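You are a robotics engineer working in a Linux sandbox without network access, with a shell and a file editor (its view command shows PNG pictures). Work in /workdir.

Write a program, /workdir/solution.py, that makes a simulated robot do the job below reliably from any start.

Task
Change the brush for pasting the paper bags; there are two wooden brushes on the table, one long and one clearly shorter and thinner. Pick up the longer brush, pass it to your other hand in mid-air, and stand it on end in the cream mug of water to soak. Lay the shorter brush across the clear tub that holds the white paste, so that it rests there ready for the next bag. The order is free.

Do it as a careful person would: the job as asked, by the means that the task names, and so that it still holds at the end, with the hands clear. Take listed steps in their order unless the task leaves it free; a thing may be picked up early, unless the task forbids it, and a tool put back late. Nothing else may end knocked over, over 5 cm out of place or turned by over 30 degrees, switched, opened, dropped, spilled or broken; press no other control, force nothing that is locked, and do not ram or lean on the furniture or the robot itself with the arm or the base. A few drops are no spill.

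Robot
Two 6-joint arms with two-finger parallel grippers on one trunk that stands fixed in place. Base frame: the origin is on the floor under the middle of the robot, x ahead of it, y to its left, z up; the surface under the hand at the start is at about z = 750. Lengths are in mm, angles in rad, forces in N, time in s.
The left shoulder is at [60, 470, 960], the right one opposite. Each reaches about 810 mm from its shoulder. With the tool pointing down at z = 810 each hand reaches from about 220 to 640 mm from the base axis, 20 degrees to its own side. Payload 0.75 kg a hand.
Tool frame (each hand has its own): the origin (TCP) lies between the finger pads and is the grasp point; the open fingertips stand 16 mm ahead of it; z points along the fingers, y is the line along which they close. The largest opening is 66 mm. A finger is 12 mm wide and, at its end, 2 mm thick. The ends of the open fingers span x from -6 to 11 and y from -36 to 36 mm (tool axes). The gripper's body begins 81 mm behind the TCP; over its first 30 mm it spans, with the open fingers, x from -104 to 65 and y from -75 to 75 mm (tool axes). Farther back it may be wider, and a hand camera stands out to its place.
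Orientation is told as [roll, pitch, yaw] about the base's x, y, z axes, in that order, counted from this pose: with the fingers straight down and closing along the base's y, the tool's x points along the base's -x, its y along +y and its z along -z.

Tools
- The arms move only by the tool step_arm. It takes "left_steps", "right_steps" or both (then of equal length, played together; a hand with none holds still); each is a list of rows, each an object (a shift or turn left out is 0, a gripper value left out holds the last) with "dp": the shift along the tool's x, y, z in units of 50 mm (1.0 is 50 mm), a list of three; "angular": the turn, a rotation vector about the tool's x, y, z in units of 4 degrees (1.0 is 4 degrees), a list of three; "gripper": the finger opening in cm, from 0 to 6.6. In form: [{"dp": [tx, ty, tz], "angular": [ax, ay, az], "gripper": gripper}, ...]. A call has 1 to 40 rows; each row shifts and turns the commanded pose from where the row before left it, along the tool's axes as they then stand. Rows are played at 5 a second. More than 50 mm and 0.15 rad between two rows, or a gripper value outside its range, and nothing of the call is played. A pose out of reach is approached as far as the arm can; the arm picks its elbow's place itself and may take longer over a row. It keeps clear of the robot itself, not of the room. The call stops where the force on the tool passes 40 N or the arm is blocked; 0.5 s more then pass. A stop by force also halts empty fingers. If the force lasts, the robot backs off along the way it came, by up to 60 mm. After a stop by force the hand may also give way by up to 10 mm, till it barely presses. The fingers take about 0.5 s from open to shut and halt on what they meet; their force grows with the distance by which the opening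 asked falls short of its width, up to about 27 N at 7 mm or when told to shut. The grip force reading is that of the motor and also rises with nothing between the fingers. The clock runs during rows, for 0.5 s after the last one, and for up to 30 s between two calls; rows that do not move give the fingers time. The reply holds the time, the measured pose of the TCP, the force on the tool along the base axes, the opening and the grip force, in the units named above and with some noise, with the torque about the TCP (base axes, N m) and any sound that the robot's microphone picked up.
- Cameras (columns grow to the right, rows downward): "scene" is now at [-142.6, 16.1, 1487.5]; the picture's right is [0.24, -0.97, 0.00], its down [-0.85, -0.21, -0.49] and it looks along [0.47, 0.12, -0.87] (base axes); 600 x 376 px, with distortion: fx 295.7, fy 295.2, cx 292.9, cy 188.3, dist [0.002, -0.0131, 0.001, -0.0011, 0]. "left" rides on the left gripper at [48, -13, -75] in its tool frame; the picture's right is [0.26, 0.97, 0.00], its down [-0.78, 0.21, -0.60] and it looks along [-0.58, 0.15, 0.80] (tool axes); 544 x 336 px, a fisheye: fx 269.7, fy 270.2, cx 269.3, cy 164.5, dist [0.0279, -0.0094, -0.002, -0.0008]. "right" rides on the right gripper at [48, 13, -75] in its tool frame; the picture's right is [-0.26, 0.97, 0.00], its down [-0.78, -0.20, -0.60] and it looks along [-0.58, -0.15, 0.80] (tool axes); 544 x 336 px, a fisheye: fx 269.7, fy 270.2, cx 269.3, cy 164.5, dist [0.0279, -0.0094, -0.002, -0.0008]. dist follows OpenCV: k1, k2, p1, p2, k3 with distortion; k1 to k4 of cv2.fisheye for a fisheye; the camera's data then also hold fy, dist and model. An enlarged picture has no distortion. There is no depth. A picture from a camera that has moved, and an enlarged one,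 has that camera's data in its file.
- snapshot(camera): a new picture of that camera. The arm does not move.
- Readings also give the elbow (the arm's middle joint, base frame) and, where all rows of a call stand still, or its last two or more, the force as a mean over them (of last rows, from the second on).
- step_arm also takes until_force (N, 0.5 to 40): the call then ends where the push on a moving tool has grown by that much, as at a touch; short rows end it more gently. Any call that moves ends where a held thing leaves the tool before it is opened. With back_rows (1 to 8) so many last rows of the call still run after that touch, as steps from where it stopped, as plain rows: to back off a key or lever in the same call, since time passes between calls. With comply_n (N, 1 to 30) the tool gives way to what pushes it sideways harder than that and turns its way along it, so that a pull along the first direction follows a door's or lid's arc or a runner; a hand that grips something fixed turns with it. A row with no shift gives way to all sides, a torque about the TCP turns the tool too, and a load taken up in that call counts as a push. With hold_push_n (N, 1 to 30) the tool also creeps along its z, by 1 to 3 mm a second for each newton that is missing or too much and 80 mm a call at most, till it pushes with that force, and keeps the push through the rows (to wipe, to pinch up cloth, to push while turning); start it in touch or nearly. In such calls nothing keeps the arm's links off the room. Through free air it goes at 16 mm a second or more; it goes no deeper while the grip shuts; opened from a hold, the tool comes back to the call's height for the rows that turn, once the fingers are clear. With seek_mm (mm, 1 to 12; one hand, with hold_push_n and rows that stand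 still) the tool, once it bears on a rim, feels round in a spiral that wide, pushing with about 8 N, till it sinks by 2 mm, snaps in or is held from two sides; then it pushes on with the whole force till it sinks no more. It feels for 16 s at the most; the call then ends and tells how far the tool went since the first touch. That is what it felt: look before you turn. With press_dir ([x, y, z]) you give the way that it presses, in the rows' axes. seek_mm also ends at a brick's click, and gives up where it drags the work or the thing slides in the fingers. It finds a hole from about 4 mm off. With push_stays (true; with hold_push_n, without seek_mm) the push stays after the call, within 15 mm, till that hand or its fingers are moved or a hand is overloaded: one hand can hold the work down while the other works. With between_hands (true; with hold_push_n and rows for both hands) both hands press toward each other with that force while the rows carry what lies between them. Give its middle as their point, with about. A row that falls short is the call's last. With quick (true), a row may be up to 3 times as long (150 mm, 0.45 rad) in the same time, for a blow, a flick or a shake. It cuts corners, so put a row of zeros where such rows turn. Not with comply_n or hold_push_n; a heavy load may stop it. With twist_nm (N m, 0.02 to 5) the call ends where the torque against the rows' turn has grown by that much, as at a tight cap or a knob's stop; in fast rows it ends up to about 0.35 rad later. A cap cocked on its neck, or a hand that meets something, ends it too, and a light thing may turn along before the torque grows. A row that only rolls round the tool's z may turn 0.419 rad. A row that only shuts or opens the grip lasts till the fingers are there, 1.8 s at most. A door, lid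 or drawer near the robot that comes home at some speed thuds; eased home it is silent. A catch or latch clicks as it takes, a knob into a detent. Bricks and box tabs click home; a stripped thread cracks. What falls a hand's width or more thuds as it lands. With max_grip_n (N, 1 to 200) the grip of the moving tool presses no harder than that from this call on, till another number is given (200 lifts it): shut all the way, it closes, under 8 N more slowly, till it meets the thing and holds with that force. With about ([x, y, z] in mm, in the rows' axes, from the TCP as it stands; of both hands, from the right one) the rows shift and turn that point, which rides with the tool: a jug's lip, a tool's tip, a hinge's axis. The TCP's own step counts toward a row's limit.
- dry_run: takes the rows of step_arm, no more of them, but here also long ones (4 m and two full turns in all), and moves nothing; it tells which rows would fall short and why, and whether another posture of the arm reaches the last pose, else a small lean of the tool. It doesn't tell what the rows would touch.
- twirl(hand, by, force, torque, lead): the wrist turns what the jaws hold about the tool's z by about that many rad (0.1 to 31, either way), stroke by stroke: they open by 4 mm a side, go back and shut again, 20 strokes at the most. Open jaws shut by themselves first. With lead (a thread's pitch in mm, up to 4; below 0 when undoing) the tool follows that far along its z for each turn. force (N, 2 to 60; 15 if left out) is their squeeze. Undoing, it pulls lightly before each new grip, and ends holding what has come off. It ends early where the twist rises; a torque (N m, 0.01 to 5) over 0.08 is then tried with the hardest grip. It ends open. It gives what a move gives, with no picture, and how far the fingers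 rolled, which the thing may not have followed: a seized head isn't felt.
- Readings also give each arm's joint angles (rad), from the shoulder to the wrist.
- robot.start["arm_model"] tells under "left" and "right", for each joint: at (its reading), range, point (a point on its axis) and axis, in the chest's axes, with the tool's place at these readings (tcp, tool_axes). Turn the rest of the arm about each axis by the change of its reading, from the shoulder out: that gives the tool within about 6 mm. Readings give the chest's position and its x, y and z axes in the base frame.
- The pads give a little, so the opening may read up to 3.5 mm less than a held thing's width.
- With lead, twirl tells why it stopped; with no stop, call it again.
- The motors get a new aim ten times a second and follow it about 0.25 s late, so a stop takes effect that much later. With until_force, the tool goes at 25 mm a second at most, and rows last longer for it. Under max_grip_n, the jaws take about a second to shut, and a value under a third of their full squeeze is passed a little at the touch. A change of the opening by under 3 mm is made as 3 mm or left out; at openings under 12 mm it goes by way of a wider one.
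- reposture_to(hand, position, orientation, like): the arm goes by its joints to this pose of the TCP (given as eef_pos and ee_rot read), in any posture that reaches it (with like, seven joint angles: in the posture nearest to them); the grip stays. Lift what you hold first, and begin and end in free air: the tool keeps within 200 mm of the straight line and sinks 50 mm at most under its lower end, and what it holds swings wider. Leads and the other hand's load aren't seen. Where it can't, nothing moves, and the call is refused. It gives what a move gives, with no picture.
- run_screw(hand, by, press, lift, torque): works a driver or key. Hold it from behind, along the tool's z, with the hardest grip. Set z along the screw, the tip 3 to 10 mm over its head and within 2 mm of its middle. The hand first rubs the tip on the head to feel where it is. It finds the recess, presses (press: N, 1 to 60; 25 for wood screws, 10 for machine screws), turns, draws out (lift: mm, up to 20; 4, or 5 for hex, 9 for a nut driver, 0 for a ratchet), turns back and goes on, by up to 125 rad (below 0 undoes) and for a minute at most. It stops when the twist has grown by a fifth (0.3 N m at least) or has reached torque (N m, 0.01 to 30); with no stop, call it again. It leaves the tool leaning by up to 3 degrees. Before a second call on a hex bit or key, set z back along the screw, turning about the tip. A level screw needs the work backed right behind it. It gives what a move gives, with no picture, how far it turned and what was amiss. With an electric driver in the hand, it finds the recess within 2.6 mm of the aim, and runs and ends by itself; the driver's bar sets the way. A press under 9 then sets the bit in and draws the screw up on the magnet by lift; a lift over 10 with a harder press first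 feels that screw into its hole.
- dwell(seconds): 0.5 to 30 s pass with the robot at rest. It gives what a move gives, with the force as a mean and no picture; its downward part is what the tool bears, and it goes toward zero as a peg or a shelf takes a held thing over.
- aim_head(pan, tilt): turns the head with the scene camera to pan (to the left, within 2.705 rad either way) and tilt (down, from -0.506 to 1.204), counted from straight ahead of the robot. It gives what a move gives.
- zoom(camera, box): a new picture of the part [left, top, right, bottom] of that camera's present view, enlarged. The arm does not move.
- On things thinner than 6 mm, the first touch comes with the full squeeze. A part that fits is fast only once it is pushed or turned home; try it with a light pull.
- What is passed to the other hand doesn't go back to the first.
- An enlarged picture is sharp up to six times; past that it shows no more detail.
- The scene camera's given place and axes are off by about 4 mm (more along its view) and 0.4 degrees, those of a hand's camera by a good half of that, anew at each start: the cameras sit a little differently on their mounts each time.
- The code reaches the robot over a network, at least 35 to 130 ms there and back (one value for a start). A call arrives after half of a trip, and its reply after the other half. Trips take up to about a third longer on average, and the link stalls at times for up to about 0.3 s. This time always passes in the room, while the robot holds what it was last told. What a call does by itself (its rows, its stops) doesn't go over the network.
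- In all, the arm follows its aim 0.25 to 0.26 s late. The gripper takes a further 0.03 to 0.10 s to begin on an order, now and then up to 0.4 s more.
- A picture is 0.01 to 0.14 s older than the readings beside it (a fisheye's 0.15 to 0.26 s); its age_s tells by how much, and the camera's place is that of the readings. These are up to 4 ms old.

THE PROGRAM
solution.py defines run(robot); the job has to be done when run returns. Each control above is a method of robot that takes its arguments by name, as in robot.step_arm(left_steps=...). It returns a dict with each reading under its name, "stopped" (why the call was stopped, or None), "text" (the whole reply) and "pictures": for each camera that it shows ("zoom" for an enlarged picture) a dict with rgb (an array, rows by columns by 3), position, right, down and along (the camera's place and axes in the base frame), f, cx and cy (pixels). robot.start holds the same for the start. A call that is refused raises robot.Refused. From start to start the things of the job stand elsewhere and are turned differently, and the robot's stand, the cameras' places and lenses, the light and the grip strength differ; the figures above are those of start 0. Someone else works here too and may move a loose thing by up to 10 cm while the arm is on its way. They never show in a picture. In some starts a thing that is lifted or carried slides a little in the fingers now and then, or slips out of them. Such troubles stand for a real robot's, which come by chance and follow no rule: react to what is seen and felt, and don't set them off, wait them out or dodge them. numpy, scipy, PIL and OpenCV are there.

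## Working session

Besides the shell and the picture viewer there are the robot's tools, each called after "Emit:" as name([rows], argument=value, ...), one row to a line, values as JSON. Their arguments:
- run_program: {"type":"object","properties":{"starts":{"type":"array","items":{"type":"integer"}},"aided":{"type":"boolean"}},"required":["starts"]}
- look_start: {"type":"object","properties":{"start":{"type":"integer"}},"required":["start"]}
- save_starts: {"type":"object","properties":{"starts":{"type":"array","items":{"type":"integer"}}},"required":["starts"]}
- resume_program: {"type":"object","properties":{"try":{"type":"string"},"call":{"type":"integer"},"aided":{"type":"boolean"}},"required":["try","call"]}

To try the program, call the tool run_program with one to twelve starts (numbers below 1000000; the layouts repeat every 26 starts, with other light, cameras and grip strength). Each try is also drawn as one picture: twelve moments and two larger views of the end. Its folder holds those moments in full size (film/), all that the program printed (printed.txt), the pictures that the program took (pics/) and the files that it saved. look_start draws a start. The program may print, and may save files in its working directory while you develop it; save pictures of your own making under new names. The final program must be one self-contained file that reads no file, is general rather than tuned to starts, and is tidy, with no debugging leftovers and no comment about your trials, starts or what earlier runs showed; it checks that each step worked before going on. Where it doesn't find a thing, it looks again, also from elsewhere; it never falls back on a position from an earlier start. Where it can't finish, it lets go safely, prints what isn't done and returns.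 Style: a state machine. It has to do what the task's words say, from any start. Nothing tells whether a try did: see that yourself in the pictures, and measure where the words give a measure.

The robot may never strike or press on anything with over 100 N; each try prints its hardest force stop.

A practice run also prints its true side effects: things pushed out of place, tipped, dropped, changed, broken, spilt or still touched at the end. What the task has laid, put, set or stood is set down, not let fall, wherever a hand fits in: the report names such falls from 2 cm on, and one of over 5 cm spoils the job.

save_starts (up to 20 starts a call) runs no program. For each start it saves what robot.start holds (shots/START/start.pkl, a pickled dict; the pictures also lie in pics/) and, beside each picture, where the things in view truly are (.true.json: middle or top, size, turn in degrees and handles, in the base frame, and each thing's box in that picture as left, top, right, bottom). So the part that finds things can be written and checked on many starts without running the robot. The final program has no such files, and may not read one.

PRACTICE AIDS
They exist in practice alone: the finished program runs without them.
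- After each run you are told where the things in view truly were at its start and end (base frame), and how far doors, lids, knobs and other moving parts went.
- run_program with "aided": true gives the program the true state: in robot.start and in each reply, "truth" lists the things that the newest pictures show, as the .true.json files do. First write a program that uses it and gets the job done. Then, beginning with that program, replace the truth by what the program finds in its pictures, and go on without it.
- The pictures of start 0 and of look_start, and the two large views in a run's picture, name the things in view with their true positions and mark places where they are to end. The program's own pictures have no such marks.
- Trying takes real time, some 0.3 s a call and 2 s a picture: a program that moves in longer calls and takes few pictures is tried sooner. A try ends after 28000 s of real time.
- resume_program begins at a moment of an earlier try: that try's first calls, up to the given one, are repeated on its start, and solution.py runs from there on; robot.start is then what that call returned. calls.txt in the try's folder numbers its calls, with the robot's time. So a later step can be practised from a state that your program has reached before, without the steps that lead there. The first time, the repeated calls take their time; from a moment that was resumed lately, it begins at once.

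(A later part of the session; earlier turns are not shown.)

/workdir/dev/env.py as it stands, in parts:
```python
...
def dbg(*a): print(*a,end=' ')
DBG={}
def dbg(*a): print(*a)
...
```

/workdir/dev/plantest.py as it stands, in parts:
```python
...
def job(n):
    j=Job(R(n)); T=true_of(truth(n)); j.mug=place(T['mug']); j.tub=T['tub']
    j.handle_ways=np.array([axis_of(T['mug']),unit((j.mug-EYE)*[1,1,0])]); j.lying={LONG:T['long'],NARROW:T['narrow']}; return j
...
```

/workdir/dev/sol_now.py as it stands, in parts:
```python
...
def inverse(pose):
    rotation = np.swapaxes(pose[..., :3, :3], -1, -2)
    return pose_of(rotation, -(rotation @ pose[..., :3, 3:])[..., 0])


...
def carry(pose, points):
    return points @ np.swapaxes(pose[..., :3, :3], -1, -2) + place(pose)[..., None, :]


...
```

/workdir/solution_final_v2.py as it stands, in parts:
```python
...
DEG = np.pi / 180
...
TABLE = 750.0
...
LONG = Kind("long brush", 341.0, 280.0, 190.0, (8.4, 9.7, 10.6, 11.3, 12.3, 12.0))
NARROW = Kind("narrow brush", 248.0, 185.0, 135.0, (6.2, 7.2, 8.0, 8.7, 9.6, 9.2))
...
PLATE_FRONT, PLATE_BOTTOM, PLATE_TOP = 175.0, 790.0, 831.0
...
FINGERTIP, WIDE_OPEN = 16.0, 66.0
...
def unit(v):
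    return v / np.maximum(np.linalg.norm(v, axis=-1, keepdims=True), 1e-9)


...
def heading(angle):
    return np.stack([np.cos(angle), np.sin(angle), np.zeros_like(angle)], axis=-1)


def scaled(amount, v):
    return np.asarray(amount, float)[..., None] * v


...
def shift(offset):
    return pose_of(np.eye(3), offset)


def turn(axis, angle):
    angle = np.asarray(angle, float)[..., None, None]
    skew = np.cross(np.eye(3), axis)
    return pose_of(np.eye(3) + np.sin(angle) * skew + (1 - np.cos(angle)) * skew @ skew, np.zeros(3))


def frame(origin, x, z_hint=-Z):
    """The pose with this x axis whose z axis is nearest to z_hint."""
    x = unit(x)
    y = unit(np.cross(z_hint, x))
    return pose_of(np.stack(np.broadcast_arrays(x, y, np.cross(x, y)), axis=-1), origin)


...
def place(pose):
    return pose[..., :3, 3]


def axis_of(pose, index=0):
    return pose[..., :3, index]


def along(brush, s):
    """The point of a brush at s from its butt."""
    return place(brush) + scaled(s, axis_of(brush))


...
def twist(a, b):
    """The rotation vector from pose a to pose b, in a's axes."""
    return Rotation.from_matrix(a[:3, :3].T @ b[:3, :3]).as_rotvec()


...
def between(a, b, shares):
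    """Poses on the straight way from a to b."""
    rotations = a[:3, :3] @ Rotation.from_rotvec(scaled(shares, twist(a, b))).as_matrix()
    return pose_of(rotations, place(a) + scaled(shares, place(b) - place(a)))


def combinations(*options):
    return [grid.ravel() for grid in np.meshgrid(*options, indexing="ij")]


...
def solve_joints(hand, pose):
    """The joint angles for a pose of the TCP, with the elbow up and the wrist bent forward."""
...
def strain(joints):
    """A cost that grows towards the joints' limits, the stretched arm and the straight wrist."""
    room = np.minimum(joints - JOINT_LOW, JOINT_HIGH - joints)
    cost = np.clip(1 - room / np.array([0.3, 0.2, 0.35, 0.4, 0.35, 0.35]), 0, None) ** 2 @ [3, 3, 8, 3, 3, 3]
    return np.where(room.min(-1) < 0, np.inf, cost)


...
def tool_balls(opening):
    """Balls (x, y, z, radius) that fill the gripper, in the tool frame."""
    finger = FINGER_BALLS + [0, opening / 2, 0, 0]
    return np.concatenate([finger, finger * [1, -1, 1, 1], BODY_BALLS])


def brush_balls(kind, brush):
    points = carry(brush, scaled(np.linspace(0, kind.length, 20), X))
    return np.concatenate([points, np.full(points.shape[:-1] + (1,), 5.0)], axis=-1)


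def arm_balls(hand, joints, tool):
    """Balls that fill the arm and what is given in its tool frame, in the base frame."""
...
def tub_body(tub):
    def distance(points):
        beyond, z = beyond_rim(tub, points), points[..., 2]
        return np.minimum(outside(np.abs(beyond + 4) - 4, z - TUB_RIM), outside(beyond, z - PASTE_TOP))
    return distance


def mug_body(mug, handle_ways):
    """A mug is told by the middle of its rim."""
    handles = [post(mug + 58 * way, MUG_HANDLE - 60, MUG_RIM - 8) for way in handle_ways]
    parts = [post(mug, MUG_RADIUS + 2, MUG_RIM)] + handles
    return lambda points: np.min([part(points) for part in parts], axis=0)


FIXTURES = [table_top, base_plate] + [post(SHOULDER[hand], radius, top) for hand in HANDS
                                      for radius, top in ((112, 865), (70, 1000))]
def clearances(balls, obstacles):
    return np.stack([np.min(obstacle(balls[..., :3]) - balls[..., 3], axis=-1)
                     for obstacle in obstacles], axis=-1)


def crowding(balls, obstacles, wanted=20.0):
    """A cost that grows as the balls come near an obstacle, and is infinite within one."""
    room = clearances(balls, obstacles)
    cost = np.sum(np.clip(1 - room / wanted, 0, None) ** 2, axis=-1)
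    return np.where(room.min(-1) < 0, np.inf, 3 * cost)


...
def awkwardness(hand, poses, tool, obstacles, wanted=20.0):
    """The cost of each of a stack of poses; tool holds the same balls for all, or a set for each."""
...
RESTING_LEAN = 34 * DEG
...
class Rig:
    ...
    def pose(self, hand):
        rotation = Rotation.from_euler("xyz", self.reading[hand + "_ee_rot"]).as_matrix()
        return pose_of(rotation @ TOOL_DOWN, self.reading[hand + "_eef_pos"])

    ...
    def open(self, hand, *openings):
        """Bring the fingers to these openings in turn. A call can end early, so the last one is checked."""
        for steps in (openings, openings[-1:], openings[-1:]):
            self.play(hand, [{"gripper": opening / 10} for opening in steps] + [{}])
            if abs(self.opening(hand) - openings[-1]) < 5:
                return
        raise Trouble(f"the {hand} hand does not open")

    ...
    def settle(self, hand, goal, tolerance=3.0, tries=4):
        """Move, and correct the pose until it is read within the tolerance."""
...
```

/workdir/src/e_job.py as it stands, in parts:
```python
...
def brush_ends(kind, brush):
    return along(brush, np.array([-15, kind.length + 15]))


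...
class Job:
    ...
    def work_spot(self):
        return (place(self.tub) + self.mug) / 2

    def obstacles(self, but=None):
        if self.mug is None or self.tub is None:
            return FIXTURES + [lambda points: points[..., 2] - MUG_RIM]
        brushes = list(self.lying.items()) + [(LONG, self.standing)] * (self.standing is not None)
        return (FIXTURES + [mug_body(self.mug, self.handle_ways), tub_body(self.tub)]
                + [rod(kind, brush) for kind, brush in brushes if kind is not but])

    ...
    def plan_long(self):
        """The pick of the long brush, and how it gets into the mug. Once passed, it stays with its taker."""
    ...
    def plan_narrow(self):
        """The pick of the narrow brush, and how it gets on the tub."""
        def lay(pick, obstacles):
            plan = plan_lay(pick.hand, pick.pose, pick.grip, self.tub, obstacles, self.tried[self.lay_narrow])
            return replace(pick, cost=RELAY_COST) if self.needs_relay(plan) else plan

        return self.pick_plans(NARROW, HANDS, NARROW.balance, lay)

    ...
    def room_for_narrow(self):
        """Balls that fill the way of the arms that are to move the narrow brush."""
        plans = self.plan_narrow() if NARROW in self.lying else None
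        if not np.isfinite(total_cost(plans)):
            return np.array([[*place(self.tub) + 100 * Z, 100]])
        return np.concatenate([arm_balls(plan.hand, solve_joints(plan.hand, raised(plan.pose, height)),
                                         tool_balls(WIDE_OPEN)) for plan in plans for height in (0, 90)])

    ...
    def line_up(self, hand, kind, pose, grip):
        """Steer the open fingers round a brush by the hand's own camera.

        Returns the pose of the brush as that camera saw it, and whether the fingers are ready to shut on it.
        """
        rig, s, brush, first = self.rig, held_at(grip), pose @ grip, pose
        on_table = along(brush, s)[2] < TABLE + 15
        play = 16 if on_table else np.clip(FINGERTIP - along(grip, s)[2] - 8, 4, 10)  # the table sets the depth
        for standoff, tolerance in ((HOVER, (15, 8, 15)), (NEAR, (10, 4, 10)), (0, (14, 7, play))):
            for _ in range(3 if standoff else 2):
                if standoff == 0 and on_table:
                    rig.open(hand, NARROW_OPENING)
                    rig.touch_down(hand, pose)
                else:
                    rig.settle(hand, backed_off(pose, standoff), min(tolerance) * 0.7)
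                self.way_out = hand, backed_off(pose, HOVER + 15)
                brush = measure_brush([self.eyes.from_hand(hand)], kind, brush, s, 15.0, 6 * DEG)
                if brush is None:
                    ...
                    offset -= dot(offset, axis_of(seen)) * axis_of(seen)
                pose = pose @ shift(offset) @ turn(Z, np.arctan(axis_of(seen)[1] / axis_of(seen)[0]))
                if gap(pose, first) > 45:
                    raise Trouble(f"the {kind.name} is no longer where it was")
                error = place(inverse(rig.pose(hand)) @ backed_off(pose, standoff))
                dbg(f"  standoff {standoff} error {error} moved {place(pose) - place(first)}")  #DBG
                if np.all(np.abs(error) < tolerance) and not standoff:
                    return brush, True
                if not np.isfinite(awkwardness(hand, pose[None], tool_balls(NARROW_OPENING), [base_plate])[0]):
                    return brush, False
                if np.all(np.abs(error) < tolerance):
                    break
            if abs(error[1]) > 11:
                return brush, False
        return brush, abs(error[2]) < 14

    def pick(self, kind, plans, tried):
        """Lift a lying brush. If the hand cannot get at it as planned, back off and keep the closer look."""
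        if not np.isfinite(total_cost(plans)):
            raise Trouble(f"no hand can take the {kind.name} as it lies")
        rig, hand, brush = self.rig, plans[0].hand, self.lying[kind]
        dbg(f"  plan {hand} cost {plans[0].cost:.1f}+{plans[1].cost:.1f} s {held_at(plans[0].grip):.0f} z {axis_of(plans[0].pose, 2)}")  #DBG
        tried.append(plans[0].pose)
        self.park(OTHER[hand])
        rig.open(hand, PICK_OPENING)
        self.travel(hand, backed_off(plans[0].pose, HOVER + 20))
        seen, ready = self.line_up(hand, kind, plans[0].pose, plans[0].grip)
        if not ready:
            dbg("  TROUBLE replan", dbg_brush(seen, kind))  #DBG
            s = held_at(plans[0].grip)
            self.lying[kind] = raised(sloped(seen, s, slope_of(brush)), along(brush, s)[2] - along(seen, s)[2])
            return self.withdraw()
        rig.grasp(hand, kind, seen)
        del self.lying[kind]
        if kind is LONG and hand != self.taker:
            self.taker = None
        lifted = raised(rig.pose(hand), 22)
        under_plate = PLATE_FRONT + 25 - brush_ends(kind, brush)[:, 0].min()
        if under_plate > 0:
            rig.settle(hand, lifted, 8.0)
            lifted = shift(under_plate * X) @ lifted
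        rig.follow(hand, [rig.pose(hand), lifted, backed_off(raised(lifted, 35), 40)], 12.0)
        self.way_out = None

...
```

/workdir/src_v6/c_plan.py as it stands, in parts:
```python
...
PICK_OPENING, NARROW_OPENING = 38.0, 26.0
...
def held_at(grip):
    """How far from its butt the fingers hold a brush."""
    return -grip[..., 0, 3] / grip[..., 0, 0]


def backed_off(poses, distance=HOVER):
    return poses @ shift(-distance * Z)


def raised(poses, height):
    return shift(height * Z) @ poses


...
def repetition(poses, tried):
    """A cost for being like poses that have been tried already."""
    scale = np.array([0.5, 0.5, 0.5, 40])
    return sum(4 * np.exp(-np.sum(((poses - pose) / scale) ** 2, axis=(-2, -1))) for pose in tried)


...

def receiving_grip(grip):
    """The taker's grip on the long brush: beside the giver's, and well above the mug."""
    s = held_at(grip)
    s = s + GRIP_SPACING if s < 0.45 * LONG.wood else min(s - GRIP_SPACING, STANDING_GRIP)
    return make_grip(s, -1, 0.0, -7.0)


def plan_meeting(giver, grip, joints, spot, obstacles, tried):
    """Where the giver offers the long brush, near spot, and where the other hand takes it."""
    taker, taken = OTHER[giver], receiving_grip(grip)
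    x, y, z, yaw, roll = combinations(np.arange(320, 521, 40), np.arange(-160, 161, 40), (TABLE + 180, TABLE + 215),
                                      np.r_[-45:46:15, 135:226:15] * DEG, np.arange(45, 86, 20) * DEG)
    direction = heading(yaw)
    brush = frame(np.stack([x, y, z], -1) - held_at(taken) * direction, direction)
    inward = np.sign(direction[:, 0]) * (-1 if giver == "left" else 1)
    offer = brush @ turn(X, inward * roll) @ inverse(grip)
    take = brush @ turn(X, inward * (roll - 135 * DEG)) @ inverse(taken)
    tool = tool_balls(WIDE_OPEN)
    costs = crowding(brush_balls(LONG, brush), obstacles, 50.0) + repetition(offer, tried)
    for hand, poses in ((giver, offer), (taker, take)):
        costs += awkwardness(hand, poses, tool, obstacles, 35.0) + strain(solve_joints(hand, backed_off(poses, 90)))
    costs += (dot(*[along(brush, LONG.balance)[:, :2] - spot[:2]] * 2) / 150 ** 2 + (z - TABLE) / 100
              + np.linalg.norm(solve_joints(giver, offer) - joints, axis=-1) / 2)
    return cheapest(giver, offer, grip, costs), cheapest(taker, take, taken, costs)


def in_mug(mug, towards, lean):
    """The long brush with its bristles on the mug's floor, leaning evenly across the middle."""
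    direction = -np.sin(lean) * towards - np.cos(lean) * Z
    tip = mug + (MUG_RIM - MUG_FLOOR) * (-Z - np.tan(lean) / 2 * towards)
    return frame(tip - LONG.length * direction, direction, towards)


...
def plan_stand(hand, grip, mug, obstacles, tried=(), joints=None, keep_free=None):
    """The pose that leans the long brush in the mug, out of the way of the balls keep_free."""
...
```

```bash
cd /workdir && for r in 031_start185 037_start227 041_start1023 038_start246; do echo "== $r"; sed -n '/STATE stand_long/,/STATE survey/p' runs/$r/dbg.txt | grep -v "pic#\|share\|mugs\|measure" | cut -c1-150; done; echo; sed -n '/STATE pick_narrow/,/STATE lay/p' runs/037_start228/dbg.txt | cut -c1-150 | tail -8;  sed -n '/STATE pick_narrow/,/STATE lay/p' runs/035_start160/dbg.txt | cut -c1-150 | tail -18; grep -h "^  mug \|^  narrow" runs/037_start228/dbg.txt runs/035_start160/dbg.txt
```

```text
== 031_start185
STATE stand_long t57 cpu6
  plan cost 3.3 s 121
      t62 r n16 p[ 464.8   88.5 1098.9] q[  65   37   64 -101   40  -52] F[ 0  2 -7] w5.5 g30.2 
  held mid[ 452.2   90.2 1078.8] yaw107.7 el-68.6 TRUE [451.0, 97.0, 1068.0] yaw116.0 el66 foot907.0
  TIPERR [ 1.3  1.9 10.9] true [ -1.6 -18.8  64.1]
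  tip over mug [ -0.3 -16.9  75. ] lean 21
      t68 r n7 p[ 466.5  100.3 1080.9] q[  65   41   62 -105   41  -46] F[ -8 -19   0] w5.5 g29.8 
      t70 r n6 p[ 467.   105.4 1053.6] q[  65   43   62 -106   42  -44] F[2 1 4] w5.5 g29.8 
      t72 r n4 p[ 465.8  105.4 1048.9] q[  65   44   62 -106   42  -45] F[1 1 4] w5.5 g30.9 
  held mid[ 453.6  107.2 1025. ] yaw110.9 el-68.3 TRUE [451.0, 114.0, 1013.0] yaw116.0 el67 foot852.0
  TIPERR [-1.6  2.7 13. ] true [-1.  -3.1  8.6]
  tip over mug [-2.6 -0.4 21.6] lean 22
      t80 r n15 p[465.5 118.9 948.8] q[  66   55   60 -115   46  -32] F[ -7 -18  10] w5.5 g30.0 
      t81 r n4 p[466.6 120.8 948.6] q[  66   56   59 -115   46  -32] F[ -6 -18  11] w5.5 g30.3 
  held mid[459.9 122.9 921.7] yaw113.7 el-68.1 TRUE [451.0, 130.0, 915.0] yaw119.0 el66 foot754.0
  TIPERR [4.4 1.9 7.4] true [ -4.4  12.7 -88.9]
  tip in mug [ -0.   14.7 -81.5]
      t87 r n11 p[466.1 121.3 949. ] q[  66   56   59 -115   46  -32] F[-2 -3  1] w16.4 g0.1 
   NOTE right hand out of reach, approached as far as the arm can: row 1 (row 1: the arm can't take that pose from this posture; short by 0.0 mm and 0
      t88 r n2 p[466.2 121.2 948.9] q[  66   56   59 -115   46  -32] F[-2 -3  0] w66.0 g0.0 
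      t91 r n11 p[381.2  86.9 903. ] q[  74   50   81 -119   59  -19] F[  7  18 -11] w66.0 g0.1 
  TROUBLE the right arm did not get where it was sent
STATE recover t91 cpu9
STATE survey t91 cpu9
== 037_start227
STATE stand_long t63 cpu4
  plan cost 1.1 s 119
      t69 r n25 p[ 487.9  -89.6 1133.4] q[ 24  21  86 101  64  93] F[17  8 -2] w5.3 g27.3 
  held mid[ 476.7 -101.1 1120.5] yaw163.6 el-67.7 TRUE [481.0, -108.0, 1112.0] yaw165.0 el64 foot954.0
  TIPERR [-2.5 -0.3  6.9] true [ 17.  -11.3 110.8]
  tip over mug [ 14.5 -11.6 117.7] lean 22
      t75 r n10 p[ 473.3  -83.  1062.3] q[ 25  25  96 109  66  77] F[2 0 5] w5.3 g26.7 
      t77 r n5 p[ 473.   -76.5 1039.8] q[ 26  28  96 109  66  76] F[ 0 -1  3] w5.3 g27.2 
  held mid[ 470.6  -86.4 1023. ] yaw162.0 el-67.0 TRUE [470.0, -93.0, 1018.0] yaw164.0 el64 foot860.0
  TIPERR [0.4 0.8 4.2] true [ 6.3  4.8 16.8]
  tip over mug [ 6.8  5.7 21. ] lean 23
      t82 r n4 p[ 467.2  -79.1 1026.8] q[ 26  28  98 109  66  76] F[12  7 -4] w5.3 g26.5 
      t84 r n5 p[ 465.6  -80.6 1040.1] q[ 26  26  98 109  66  76] F[12  8 -6] w5.3 g26.8 
      t85 r n4 p[ 466.3  -83.4 1043.3] q[ 26  26  98 109  67  76] F[12  8 -7] w5.3 g27.1 
  held mid[ 462.3  -93.7 1030.6] yaw161.4 el-67.4 TRUE [463.0, -101.0, 1023.0] yaw163.0 el64 foot866.0
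  TIPERR [1.2 0.2 5.9] true [-1.5 -1.7 22.3]
  tip over mug [-0.3 -1.4 28.3] lean 23
      t93 r n15 p[453.2 -78.6 946.7] q[ 27  37 102 116  73  58] F[1 1 6] w5.3 g27.5 
      t95 r n5 p[452.  -76.6 934.8] q[ 27  38 102 118  73  58] F[-4 -4 10] w5.3 g27.4 
  held mid[457.1 -85.7 917.7] yaw159.0 el-66.6 TRUE [453.0, -92.0, 913.0] yaw161.0 el64 foot755.0
  TIPERR [3.1 1.2 4.5] true [ -9.6   9.3 -88.2]
  tip in mug [ -6.5  10.4 -83.7]
      t103 r n11 p[448.7 -75.1 925.6] q[ 28  39 103 117  73  57] F[-2  0  4] w64.2 g0.1 
      t105 r n7 p[472.8 -83.9 935.3] q[ 25  40  98 115  73  61] F[-13  -4   7] w64.2 g0.1 
      t108 r n11 p[ 469.8 -167.9  932.5] q[ 15  37 107 107  81  60] F[ 12   4 -10] w64.2 g0.0 
STATE survey t108 cpu5
== 041_start1023
STATE stand_long t83 cpu11
  plan cost 1.4 s 104
      t90 r n24 p[ 367.2 -369.4 1148.3] q[-20 -12 123  86  95  92] F[11 -1 -2] w6.3 g22.1 
  TIPERR [ 1.4 -2.3  2.6] true [ 14.2 -37.   99.6]
  tip over mug [ 15.6 -39.3 102.2] lean 22
      t96 r n9 p[ 347.7 -328.3 1079.6] q[-12 -10 137  89  88  76] F[ 1 -3  6] w6.3 g22.3 
      t98 r n4 p[ 351.5 -329.7 1070.8] q[-12  -8 137  89  88  75] F[2 1 6] w6.3 g22.0 
  TIPERR [-1.1 -0.5  8. ] true [-1.2  2.3 20.1]
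  tip over mug [-2.3  1.7 28. ] lean 22
      t106 r n15 p[ 340.3 -334.5  959.5] q[-14  12 145  90  88  47] F[ 7  0 14] w5.7 g21.9 
      t107 r n4 p[ 340.1 -335.7  959.5] q[-14  12 145  90  89  46] F[ 7  2 20] w5.7 g22.0 
  TIPERR [ 0.5 -0.5  3.2] true [-18.4   5.5 -88.9]
  tip in mug [-18.    5.  -85.7]
      t115 r n11 p[ 332.9 -333.4  950. ] q[-14  13 146  88  88  45] F[0 0 5] w64.0 g0.1 
      t117 r n8 p[ 364.9 -330.8  965.4] q[-12  13 140  91  87  53] F[ -3  -2 -11] w63.9 g0.0 
      t120 r n11 p[ 349.4 -409.8  985. ] q[-29  11 138  78  97  54] F[ -1   4 -10] w63.9 g0.0 
STATE survey t120 cpu13
== 038_start246
STATE stand_long t59 cpu4
  plan cost 1.2 s 106
      t66 r n25 p[ 521.3 -260.8 1131.2] q[  4   9 106 106  66  85] F[17  0 -2] w5.3 g27.0 
  held mid[ 510.2 -259.9 1095.4] yaw156.4 el-68.9 TRUE [500.0, -256.0, 1096.0] yaw156.0 el69 foot932.0
  TIPERR [ 0.  -1.3  2.4] true [  4.7 -31.5  88.9]
  tip over mug [  4.7 -32.8  91.3] lean 21
      t72 r n8 p[ 516.7 -231.9 1082.7] q[  9  14 111 114  65  72] F[ 3 -1  7] w4.9 g26.6 
      t74 r n5 p[ 514.  -226.2 1064.7] q[ 10  15 112 115  66  70] F[4 0 5] w4.9 g27.1 
      t75 r n4 p[ 513.6 -225.6 1062.2] q[ 10  15 112 114  66  71] F[-13  -2   1] w4.9 g26.7 
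      t77 r n4 p[ 517.5 -229.  1063.1] q[  9  16 111 114  66  72] F[-16  -2   1] w4.9 g27.7 
  held mid[ 506.1 -228.6 1030.5] yaw156.4 el-67.8 TRUE [496.0, -225.0, 1029.0] yaw156.0 el68 foot866.0
  TIPERR [-1.4 -0.4  5.2] true [-0.8  0.1 22.4]
  tip over mug [-2.2 -0.3 27.6] lean 22
      t84 r n15 p[ 510.8 -221.8  952.6] q[ 10  30 115 121  74  53] F[5 0 7] w4.8 g27.0 
      t86 r n4 p[ 507.2 -223.9  952.6] q[ 10  30 116 123  75  52] F[13  1  7] w4.8 g26.9 
  held mid[ 488.  -221.8  924.8] yaw151.2 el-68.0 TRUE [483.0, -220.0, 918.0] yaw151.0 el68 foot755.0
  TIPERR [-4.8  2.  10.2] true [-11.7   9.4 -88.6]
  tip in mug [-16.5  11.4 -78.3]
      t92 r n5 p[ 506.8 -224.9  952. ] q[ 10  31 116 123  76  51] F[ 1 -2 15] w4.9 g27.2 
      t95 r n11 p[ 501.8 -221.5  936.1] q[ 11  32 117 122  75  51] F[ 2 -1  5] w64.0 g0.0 
      t97 r n8 p[ 529.9 -234.   953.3] q[  8  32 111 119  74  57] F[-9 -1 -3] w64.0 g0.0 
      t100 r n11 p[ 503.3 -314.5  966.9] q[ -4  27 119 111  82  55] F[ 14   0 -10] w64.0 g0.0 
STATE survey t100 cpu7

      t143 l n4 p[262.6   7.6 765.5] q[-63  46  77  -9  59  14] F[-2  5  8] w25.5 g0.0 
      t145 l n4 p[262.7   7.6 765.5] q[-63  46  77  -9  59  14] F[-3  7 12] w25.5 g0.2 
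    pic#25 left
    measure n57 whole[1 0] misfit 4.3 bias 0.40 d [ 1.7 -0.5  2.6] a [ 0.1 -0.3]
  standoff 0 error [ 2.4 -2.3  2. ] moved [ 13.  -37.7  -2. ]
      t146 l n2 p[264.2   7.8 764.5] q[-63  46  77  -9  59  15] F[-3  9 10] w8.4 g32.8 
      t149 l n12 p[263.1  15.3 832.8] q[-63  40  75  -8  70  13] F[-1  0 -8] w8.4 g33.3 
STATE lay_narrow t149 cpu9
      t109 l n5 p[257.9 -59.2 825.2] q[ -63   45   67  -20   60 -147] F[-9 18  2] w38.0 g0.0 
    pic#22 left
    measure n22 whole[0 1] misfit 2.9 bias 0.08 d [-6.4  4.8  0.2] a [-0.6 -3.3]
  standoff 65.0 error [ 7.2 -4.2  0.5] moved [ 4.7 -6.3 -1.2]
      t111 l n6 p[254.3 -77.8 791.3] q[ -65   52   62  -20   59 -149] F[-8 20  4] w38.0 g0.0 
    pic#23 left
    measure n27 whole[0 1] misfit 3.3 bias 0.08 d [-1.1 -0.4 -2.2] a [ 0.5 -3.1]
  standoff 28.0 error [-1.1 -0.6 -2.2] moved [ 4.9 -6.5  1.1]
      t112 l n2 p[254.4 -78.5 790.7] q[ -65   52   61  -20   59 -149] F[-7 16  2] w26.0 g0.1 
      t114 l n6 p[249.8 -83.1 768.6] q[ -65   54   61  -20   57 -149] F[-8 20  7] w26.0 g0.0 
      t115 l n4 p[250.4 -84.2 768.1] q[ -65   55   61  -20   57 -148] F[0 1 9] w25.8 g0.1 
      t117 l n4 p[250.6 -84.3 768.1] q[ -65   55   61  -20   57 -148] F[-7 16 12] w25.5 g0.1 
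    pic#24 left
    measure n27 whole[0 1] misfit 8.1 bias 0.05 d [-1.9 -0.1 -0.1] a [ 0.5 -1.8]
  standoff 0 error [-1.2  0.5  1.3] moved [ 4.8 -6.6  1.3]
      t118 l n2 p[251.6 -84.7 766.3] q[ -65   55   61  -20   56 -148] F[-7 16  8] w8.5 g29.9 
      t121 l n11 p[253.5 -70.8 833.1] q[ -64   48   61  -19   65 -150] F[  7 -17  -8] w8.5 g30.1 
STATE lay_narrow t121 cpu10
  mug [373.5 -71.9 845. ] 3 TRUE [391.0, -78.0, 797.0] yaw-31.0 foot750.0
  narrow mid[248.8  36.  755. ] yaw104.4 el0.0 TRUE [249.0, 42.0, 755.0] yaw105.0 el1 foot749.0
  mug [373.7 -71.9 845. ] 3 TRUE [391.0, -78.0, 797.0] yaw-31.0 foot750.0
  narrow mid[247.9  35.8 755. ] yaw105.0 el0.0 TRUE [249.0, 42.0, 755.0] yaw105.0 el1 foot749.0
  mug [373.7 -71.9 845. ] 3 TRUE [391.0, -78.0, 797.0] yaw-31.0 foot750.0
  narrow mid[406.4 152.8 811. ] yaw9.0 el0.0 TRUE [410.0, 157.0, 810.0] yaw9.0 el0 foot805.0
  mug [ 382.3 -128.8  845. ] 2 TRUE [372.0, -128.0, 797.0] yaw165.0 foot750.0
  narrow mid[ 243.4 -110.8  755. ] yaw91.0 el0.0 TRUE [250.0, -111.0, 755.0] yaw91.0 el1 foot748.0
  mug [ 382.5 -128.7  845. ] 2 TRUE [372.0, -128.0, 797.0] yaw165.0 foot750.0
  narrow mid[ 243.3 -110.8  755. ] yaw91.0 el0.0 TRUE [250.0, -111.0, 755.0] yaw91.0 el1 foot748.0
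  mug [ 382.5 -128.7  845. ] 2 TRUE [372.0, -128.0, 797.0] yaw165.0 foot750.0
  narrow mid[340.8 111.1 811. ] yaw9.6 el0.0 TRUE [350.0, 107.0, 810.0] yaw9.0 el1 foot804.0
```

```bash
cd /workdir && rm -rf src_v7 && cp -r src src_v7 && python3 - <<'EOF'
import re
p='src/c_plan.py'; s=open(p).read()
old=s[s.index("    x, y, z, yaw, roll = combinations(np.arange(320, 521, 40)"):s.index("    direction = heading(yaw)\n    brush = frame(np.stack([x, y, z], -1)")]
new='''    x, y, z, yaw, roll = combinations(np.arange(320, 521, 40), np.arange(-160, 161, 40), TABLE + np.r_[180, 215, 250],
                                      np.r_[-45:46:15, 135:226:15] * DEG, np.arange(45, 86, 20) * DEG)
'''
s=s.replace(old,new)
s=s.replace('''    tool = tool_balls(WIDE_OPEN)
    costs = crowding(brush_balls(LONG, brush), obstacles, 50.0) + repetition(offer, tried)
    for hand, poses in ((giver, offer), (taker, take)):
        costs += awkwardness(hand, poses, tool, obstacles, 35.0) + strain(solve_joints(hand, backed_off(poses, 90)))
''','''    tool = tool_balls(WIDE_OPEN) + [0, 0, 0, 30]  # the giver sags, and the taker follows it
    costs = crowding(brush_balls(LONG, brush), obstacles, 50.0) + repetition(offer, tried)
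    for hand, poses in ((giver, offer), (taker, take)):
        for standoff in (0, 90):
            free = np.isfinite(costs)
            costs[free] += awkwardness(hand, backed_off(poses[free], standoff), tool, obstacles, 30.0)
''')
s=s.replace('''def receiving_grip(grip):''','''def plan_pull_out(hand, pose, kind, brush, obstacles):
    """A pose level with this one, shifted and turned so that the held brush is not under the robot's plate."""
    x, y, yaw = combinations(np.arange(0, 181, 15.0), np.arange(-90, 91, 30.0), np.arange(-45, 46, 15) * DEG)
    offsets, tool = scaled(x, X) + scaled(y, Y), tool_balls(NARROW_OPENING)
    things = [obstacle for obstacle in obstacles if obstacle not in FIXTURES]
    costs = np.hypot(x, y) / 50 + np.abs(yaw) / (30 * DEG)
    for share, height in ((1 / 3, 0), (2 / 3, 0), (1, 0), (1, 70)):
        motions = shift(place(pose) + share * offsets) @ turn(Z, share * yaw) @ shift(-place(pose))
        poses, balls = raised(motions @ pose, height), brush_balls(kind, raised(motions @ brush, height))
        costs += np.minimum(awkwardness(hand, poses, tool, things + [base_plate], 40.0) + crowding(balls, things), 20)
    costs += np.clip(PLATE_FRONT + 40 - balls[..., 0].min(-1), 0, None)
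    return (motions @ pose)[np.argmin(costs)]


def receiving_grip(grip):''')
open(p,'w').write(s)
p='src/e_job.py'; s=open(p).read()
s=s.replace('''        under_plate = PLATE_FRONT + 25 - brush_ends(kind, brush)[:, 0].min()
        if under_plate > 0:
            rig.settle(hand, lifted, 8.0)
            lifted = shift(under_plate * X) @ lifted
''','''        if brush_ends(kind, brush)[:, 0].min() < PLATE_FRONT + 25:
            rig.settle(hand, lifted, 8.0)
            dbg("  before pull out", place(lifted), axis_of(lifted))  #DBG
            lifted = plan_pull_out(hand, lifted, kind, raised(brush, 22), self.obstacles())
            dbg("  after pull out", place(lifted), axis_of(lifted))  #DBG
''')
s=s.replace('''        play = 16 if on_table else np.clip(FINGERTIP - along(grip, s)[2] - 8, 4, 10)  # the table sets the depth
''','''        play = 16 if on_table else np.clip(FINGERTIP - along(grip, s)[2] - 8, 4, 10)  # the table sets the depth
        in_the_way = [base_plate, mug_body(self.mug, self.handle_ways)]
''')
s=s.replace("tool_balls(NARROW_OPENING), [base_plate])[0]):","tool_balls(NARROW_OPENING), in_the_way)[0]):")
open(p,'w').write(s)
EOF
diff -r src src_v7; cat > dev/meettest.py <<'EOF'
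from plantest import *
import importlib.util
spec = importlib.util.spec_from_file_location('sol', '/workdir/solution_final_v2.py'); S = importlib.util.module_from_spec(spec); sys.modules['sol']=S; spec.loader.exec_module(S)
def room(j,o,k):
    m=[mug_body(j.mug,j.handle_ways),tub_body(j.tub)]
    return min(clearances(arm_balls(p.hand,solve_joints(p.hand,backed_off(p.pose,d)),tool_balls(66)),m).min() for p in (o,k) for d in (0,30,60,90))
def meet(n):
    j=job(n); p,st=j.plan_long(); del j.lying[LONG]; out=f'{n:2d} {p.hand[0]} s{held_at(p.grip):.0f}'
    for f in (S.plan_meeting,plan_meeting):
        t=time.time(); o,k=f(p.hand,p.grip,solve_joints(p.hand,p.pose),j.work_spot(),j.obstacles(),[]); b=k.pose@k.grip
        out+=f' | cost {o.cost:.1f} room {room(j,o,k):3.0f} at {place(k.pose).round()} yaw {np.degrees(np.arctan2(b[1,0],b[0,0])):4.0f} tz {axis_of(k.pose,2)[2]:.2f} {time.time()-t:.1f}s'
    if brush_ends(NARROW,j.lying[NARROW])[:,0].min()<PLATE_FRONT+25:
        S_=plan_stand(k.hand,k.grip,j.mug,j.obstacles(),[],solve_joints(k.hand,k.pose),j.room_for_narrow())
        j.standing=in_mug(j.mug,-unit(axis_of(S_.pose@S_.grip)*[1,1,0]),RESTING_LEAN)
        a,_=j.plan_narrow(); b=j.lying.pop(NARROW); L=raised(a.pose,22); t=time.time()
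        G=plan_pull_out(a.hand,L,NARROW,raised(b,22),j.obstacles())
        rm=lambda G: clearances(arm_balls(a.hand,solve_joints(a.hand,between(L,G,np.linspace(0,1,8))),np.concatenate([tool_balls(9),brush_balls(NARROW,a.grip)])),j.obstacles()[len(FIXTURES):]).min(0).round()
        old=shift((PLATE_FRONT+25-brush_ends(NARROW,b)[:,0].min())*X)@L
        out+=f'\n      pull old {place(old)-place(L)} room {rm(old)} new {place(G)-place(L)} turn {np.degrees(np.linalg.norm(twist(L,G))):.0f} room {rm(G)} {time.time()-t:.1f}s'
    return out
if __name__=='__main__':
    from multiprocessing import Pool
    with Pool(os.cpu_count()) as P: print('\n'.join(P.map(meet,range(26))))
EOF
cd dev && python3 meettest.py
```

```text
diff -r src/c_plan.py src_v7/c_plan.py
85,98d84
< def plan_pull_out(hand, pose, kind, brush, obstacles):
<     """A pose level with this one, shifted and turned so that the held brush is not under the robot's plate."""
<     x, y, yaw = combinations(np.arange(0, 181, 15.0), np.arange(-90, 91, 30.0), np.arange(-45, 46, 15) * DEG)
<     offsets, tool = scaled(x, X) + scaled(y, Y), tool_balls(NARROW_OPENING)
<     things = [obstacle for obstacle in obstacles if obstacle not in FIXTURES]
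<     costs = np.hypot(x, y) / 50 + np.abs(yaw) / (30 * DEG)
<     for share, height in ((1 / 3, 0), (2 / 3, 0), (1, 0), (1, 70)):
<         motions = shift(place(pose) + share * offsets) @ turn(Z, share * yaw) @ shift(-place(pose))
<         poses, balls = raised(motions @ pose, height), brush_balls(kind, raised(motions @ brush, height))
<         costs += np.minimum(awkwardness(hand, poses, tool, things + [base_plate], 40.0) + crowding(balls, things), 20)
<     costs += np.clip(PLATE_FRONT + 40 - balls[..., 0].min(-1), 0, None)
<     return (motions @ pose)[np.argmin(costs)]
< 
< 
109c95
<     x, y, z, yaw, roll = combinations(np.arange(320, 521, 40), np.arange(-160, 161, 40), TABLE + np.r_[180, 215, 250],
---
>     x, y, z, yaw, roll = combinations(np.arange(320, 521, 40), np.arange(-160, 161, 40), (TABLE + 180, TABLE + 215),
116c102
<     tool = tool_balls(WIDE_OPEN) + [0, 0, 0, 30]  # the giver sags, and the taker follows it
---
>     tool = tool_balls(WIDE_OPEN)
119,121c105
<         for standoff in (0, 90):
<             free = np.isfinite(costs)
<             costs[free] += awkwardness(hand, backed_off(poses[free], standoff), tool, obstacles, 30.0)
---
>         costs += awkwardness(hand, poses, tool, obstacles, 35.0) + strain(solve_joints(hand, backed_off(poses, 90)))
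diff -r src/e_job.py src_v7/e_job.py
168d167
<         in_the_way = [base_plate, mug_body(self.mug, self.handle_ways)]
191c190
<                 if not np.isfinite(awkwardness(hand, pose[None], tool_balls(NARROW_OPENING), in_the_way)[0]):
---
>                 if not np.isfinite(awkwardness(hand, pose[None], tool_balls(NARROW_OPENING), [base_plate])[0]):
220c219,220
<         if brush_ends(kind, brush)[:, 0].min() < PLATE_FRONT + 25:
---
>         under_plate = PLATE_FRONT + 25 - brush_ends(kind, brush)[:, 0].min()
>         if under_plate > 0:
222,224c222
<             dbg("  before pull out", place(lifted), axis_of(lifted))  #DBG
<             lifted = plan_pull_out(hand, lifted, kind, raised(brush, 22), self.obstacles())
<             dbg("  after pull out", place(lifted), axis_of(lifted))  #DBG
---
>             lifted = shift(under_plate * X) @ lifted
 0 r s45 | cost 2.5 room  51 at [ 325. -125.  930.] yaw   45 tz -0.00 0.4s | cost 2.8 room  73 at [ 365. -125.  965.] yaw   45 tz -0.00 0.8s
      pull old [1.3 0.  0. ] room [45. 41. 89.] new [15.  0.  0.] turn 0 room [37. 27. 78.] 0.1s
 1 l s45 | cost 2.6 room  43 at [ 316. -114.  965.] yaw   30 tz -0.00 0.5s | cost 2.9 room  78 at [ 316.  -74. 1000.] yaw   30 tz -0.00 0.9s
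 2 l s45 | cost 3.0 room  47 at [356. -74. 965.] yaw   30 tz -0.00 0.4s | cost 3.1 room  78 at [ 356.  -34. 1000.] yaw   30 tz -0.00 0.9s
      pull old [11.3  0.   0. ] room [ 64.  60. 112.] new [30.  0.  0.] turn 0 room [ 50.  42. 100.] 0.1s
 3 l s45 | cost 3.6 room  48 at [325. 165. 928.] yaw  135 tz -0.34 0.5s | cost 4.0 room  51 at [401. 125. 961.] yaw  165 tz -0.64 0.9s
      pull old [64.3  0.   0. ] room [-9. 44. 38.] new [ 30. -30.   0.] turn 30 room [24. 32. 85.] 0.1s
 4 l s45 | cost 2.8 room  43 at [316. -74. 965.] yaw   30 tz -0.00 0.4s | cost 2.9 room  78 at [ 316.  -74. 1000.] yaw   30 tz -0.00 0.9s
 5 l s45 | cost 2.8 room  43 at [396. -74. 965.] yaw   30 tz -0.00 0.4s | cost 3.0 room  78 at [ 396.  -34. 1000.] yaw   30 tz -0.00 0.9s
 6 l s45 | cost 3.2 room  44 at [315.   5. 965.] yaw   45 tz -0.00 0.4s | cost 3.2 room  83 at [ 396.  -34. 1000.] yaw   30 tz -0.00 0.9s
 7 l s45 | cost 2.8 room  27 at [ 358. -113.  930.] yaw   15 tz -0.00 0.5s | cost 3.1 room  58 at [ 318. -113.  930.] yaw   15 tz -0.00 0.9s
 8 l s45 | cost 2.6 room  43 at [ 316. -114.  965.] yaw   30 tz -0.00 0.4s | cost 2.9 room  78 at [ 316.  -74. 1000.] yaw   30 tz -0.00 0.9s
 9 l s35 | cost 2.9 room  87 at [ 320. -155.  926.] yaw    0 tz -0.64 0.5s | cost 2.9 room  87 at [ 320. -155.  926.] yaw    0 tz -0.64 0.9s
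      pull old [32.3  0.   0. ] room [48. 28. 63.] new [15.  0.  0.] turn 15 room [25. 40. 42.] 0.1s
10 l s45 | cost 2.7 room  43 at [396. -74. 965.] yaw   30 tz -0.00 0.4s | cost 3.0 room  78 at [ 396.  -34. 1000.] yaw   30 tz -0.00 0.9s
11 l s45 | cost 2.9 room  44 at [396. -74. 965.] yaw   30 tz -0.00 0.4s | cost 3.0 room  78 at [ 396.  -34. 1000.] yaw   30 tz -0.00 0.9s
12 l s45 | cost 2.5 room  11 at [ 316. -114.  930.] yaw   30 tz -0.00 0.4s | cost 3.0 room  78 at [ 356.  -74. 1000.] yaw   30 tz -0.00 0.8s
13 l s45 | cost 3.0 room  44 at [436. -34. 965.] yaw   30 tz -0.00 0.4s | cost 3.1 room  79 at [ 436.  -34. 1000.] yaw   30 tz -0.00 0.8s
14 l s45 | cost 3.1 room  57 at [356. -74. 965.] yaw   30 tz -0.00 0.4s | cost 3.1 room  57 at [356. -74. 965.] yaw   30 tz -0.00 0.9s
15 l s45 | cost 2.8 room  16 at [ 398. -113.  930.] yaw   15 tz -0.00 0.4s | cost 3.0 room  64 at [ 360. -113.  930.] yaw    0 tz -0.00 0.9s
16 l s45 | cost 2.5 room  30 at [ 316. -114.  930.] yaw   30 tz -0.00 0.4s | cost 2.8 room  59 at [ 316. -114.  965.] yaw   30 tz -0.00 0.8s
17 l s45 | cost 2.9 room  38 at [478. -73. 930.] yaw   15 tz -0.00 0.4s | cost 3.1 room  60 at [438. -73. 930.] yaw   15 tz -0.00 0.9s
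18 l s45 | cost 2.8 room  52 at [396. -74. 965.] yaw   30 tz -0.00 0.5s | cost 2.9 room  58 at [ 356. -114.  930.] yaw   30 tz -0.00 1.0s
19 l s45 | cost 3.0 room  43 at [315.   5. 965.] yaw   45 tz -0.00 0.4s | cost 3.1 room  78 at [ 316.  -34. 1000.] yaw   30 tz -0.00 0.9s
      pull old [12.9  0.   0. ] room [32. 79. 93.] new [30.  0.  0.] turn 0 room [27. 74. 81.] 0.1s
20 l s45 | cost 3.0 room  56 at [356. -74. 965.] yaw   30 tz -0.00 0.5s | cost 3.1 room  56 at [356. -74. 965.] yaw   30 tz -0.00 0.9s
21 l s45 | cost 2.9 room  49 at [396. -74. 965.] yaw   30 tz -0.00 0.5s | cost 3.0 room  78 at [ 396.  -34. 1000.] yaw   30 tz -0.00 0.8s
      pull old [2.3 0.  0. ] room [137.  69. 176.] new [15.  0.  0.] turn 0 room [125.  60. 164.] 0.1s
22 l s45 | cost 2.7 room  49 at [ 316. -114.  965.] yaw   30 tz -0.00 0.4s | cost 2.9 room  78 at [ 356.  -74. 1000.] yaw   30 tz -0.00 0.9s
23 l s45 | cost 2.6 room  43 at [ 316. -114.  965.] yaw   30 tz -0.00 0.4s | cost 2.9 room  78 at [ 356.  -74. 1000.] yaw   30 tz -0.00 0.9s
24 l s45 | cost 3.0 room  43 at [520.   7. 930.] yaw    0 tz -0.00 0.4s | cost 3.1 room  63 at [522.  47. 930.] yaw  -15 tz -0.00 0.9s
25 l s45 | cost 3.1 room  58 at [356. -74. 965.] yaw   30 tz -0.00 0.5s | cost 3.1 room  58 at [356. -74. 965.] yaw   30 tz -0.00 0.9s
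```

```bash
cd /workdir && python3 - <<'EOF'
p='src/c_plan.py'; s=open(p).read()
s=s.replace("combinations(np.arange(0, 181, 15.0), np.arange(-90, 91, 30.0), np.arange(-45, 46, 15) * DEG)","combinations(np.arange(0, 181, 10.0), np.arange(-80, 81, 20.0), np.arange(-45, 46, 15) * DEG)")
s=s.replace("things + [base_plate], 40.0) + crowding(balls, things), 20)","things + [base_plate], 50.0) + crowding(balls, things), 20)")
s=s.replace("    costs += np.clip(PLATE_FRONT + 40 - balls[..., 0].min(-1), 0, None)\n","    costs += (np.clip(PLATE_FRONT + 40 - balls[..., 0].min(-1), 0, None) / 7) ** 2\n")
open(p,'w').write(s)
EOF
cd dev && python3 meettest.py | grep pull; python3 plantest.py 7 0 1 2 3 | cut -c1-220; cd .. && ./build.sh
```

```text
      pull old [1.3 0.  0. ] room [45. 41. 89.] new [20. 20.  0.] turn 0 room [46. 19. 85.] 0.2s
      pull old [11.3  0.   0. ] room [ 64.  60. 112.] new [30.  0.  0.] turn 0 room [ 50.  42. 100.] 0.2s
      pull old [64.3  0.   0. ] room [-9. 44. 38.] new [ 20. -20.   0.] turn 30 room [27. 30. 93.] 0.2s
      pull old [32.3  0.   0. ] room [48. 28. 63.] new [40. 60.  0.] turn 0 room [72. 53. 82.] 0.2s
      pull old [12.9  0.   0. ] room [32. 79. 93.] new [30. 40.  0.] turn 15 room [38. 58. 93.] 0.2s
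      pull old [2.3 0.  0. ] room [137.  69. 176.] new [30.  0.  0.] turn 0 room [111.  52. 149.] 0.2s
9 - [0. 0.] pick l 11.3 s35 e57 meet 2.9 stand 1.2 e143 narrow r 1.0 s135 e118 lay r 0.9 e92 rolls -0 -0 4.1s
5 narrow [-24. -97.] pick l 1.2 s45 e60 meet 3.0 stand 1.2 e99 narrow l 7.1 s115 e56 lay l 2.4 e80 rolls 20 7 4.2s
9 narrow [-57.  61.] pick l 11.3 s35 e57 meet 2.9 stand 1.5 e147 narrow r 2.3 s155 e96 lay r 0.6 e85 rolls 4 -0 4.5s
24 narrow [ 65. -65.] pick l 2.1 s45 e60 meet 3.1 stand 2.4 e65 narrow r 1.9 s125 e60 lay r 11.0 e60 rolls -4 -4 2.4s
9 mug [  6. -60.] pick l 11.3 s35 e57 meet 3.2 stand 1.2 e146 narrow r 1.0 s135 e118 lay r 0.9 e92 rolls -0 -0 5.1s
0 tub [ 50. -79.] pick l 14.0 s75 e56 meet 3.0 stand 4.6 e119 narrow l 1.6 s135 e66 lay l 3.6 e64 rolls -0 -15 4.5s
7 tub [-24. -84.] pick l 11.0 s55 e54 meet 3.9 stand 1.6 e119 narrow r 1.0 s135 e77 lay r 1.7 e67 rolls -0 15 4.4s
15 tub [ 67. -67.] pick l 24.9 s165 e52 meet 3.4 stand 1.6 e119 narrow r 1.0 s135 e96 lay r 7.8 e57 rolls -0 22 3.7s
104
1675 ../solution.py
```

```bash
cd /workdir && python3 - <<'EOF'
p='src/c_plan.py'; s=open(p).read()
a=s.index("def plan_pull_out"); b=s.index("def receiving_grip")
s=s[:a]+'''def plan_pull_out(hand, pose, kind, brush, obstacles):
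    """A pose level with this one, shifted and turned so that the held brush is not under the robot's plate."""
    x, y, yaw = combinations(np.arange(0, 181, 10.0), np.arange(-80, 81, 20.0), np.arange(-45, 46, 15) * DEG)
    gripper, held = tool_balls(NARROW_OPENING), brush_balls(kind, inverse(pose) @ brush)
    things = [obstacle for obstacle in obstacles if obstacle not in FIXTURES]
    costs = np.hypot(x, y) / 50 + np.abs(yaw) / (30 * DEG)
    for share, height in ((1 / 3, 0), (2 / 3, 0), (1, 0), (1, 70)):
        poses = shift(place(pose) + share * (scaled(x, X) + scaled(y, Y))) @ turn(Z, share * yaw)
        poses = poses @ shift(-place(pose)) @ pose
        costs += np.minimum(awkwardness(hand, raised(poses, height), np.concatenate([gripper, held]), things, 50.0)
                            + awkwardness(hand, poses, gripper, [base_plate], 10.0), 20)
    still_under = np.clip(PLATE_FRONT + 40 - carry(poses, held[:, :3])[..., 0].min(-1), 0, None)
    return poses[np.argmin(costs + (still_under / 7) ** 2)]


'''+s[b:]
open(p,'w').write(s)
EOF
cd dev && python3 meettest.py | grep -B1 pull | cut -c1-140; cd .. && ./build.sh
```

```text
 0 r s45 | cost 2.5 room  51 at [ 325. -125.  930.] yaw   45 tz -0.00 0.4s | cost 2.8 room  73 at [ 365. -125.  965.] yaw   45 tz -0.00 0.9s
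      pull old [1.3 0.  0. ] room [45. 41. 89.] new [0. 0. 0.] turn 15 room [46. 42. 90.] 0.2s
--
 2 l s45 | cost 3.0 room  47 at [356. -74. 965.] yaw   30 tz -0.00 0.4s | cost 3.1 room  78 at [ 356.  -34. 1000.] yaw   30 tz -0.00 0.8s
      pull old [11.3  0.   0. ] room [ 64.  60. 112.] new [20.  0.  0.] turn 0 room [ 58.  52. 106.] 0.2s
 3 l s45 | cost 3.6 room  48 at [325. 165. 928.] yaw  135 tz -0.34 0.4s | cost 4.0 room  51 at [401. 125. 961.] yaw  165 tz -0.64 0.8s
      pull old [64.3  0.   0. ] room [-9. 44. 38.] new [  0. -40.   0.] turn 45 room [27. 36. 96.] 0.3s
--
 9 l s35 | cost 2.9 room  87 at [ 320. -155.  926.] yaw    0 tz -0.64 0.4s | cost 2.9 room  87 at [ 320. -155.  926.] yaw    0 tz -0.64 0.9s
      pull old [32.3  0.   0. ] room [48. 28. 63.] new [10. 20.  0.] turn 15 room [44. 53. 61.] 0.3s
--
19 l s45 | cost 3.0 room  43 at [315.   5. 965.] yaw   45 tz -0.00 0.4s | cost 3.1 room  78 at [ 316.  -34. 1000.] yaw   30 tz -0.00 0.9s
      pull old [12.9  0.   0. ] room [32. 79. 93.] new [10. 40.  0.] turn 15 room [ 38.  64. 102.] 0.2s
--
21 l s45 | cost 2.9 room  49 at [396. -74. 965.] yaw   30 tz -0.00 0.4s | cost 3.0 room  78 at [ 396.  -34. 1000.] yaw   30 tz -0.00 0.9s
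      pull old [2.3 0.  0. ] room [137.  69. 176.] new [10.  0.  0.] turn 0 room [129.  63. 168.] 0.2s
1676 ../solution.py
```

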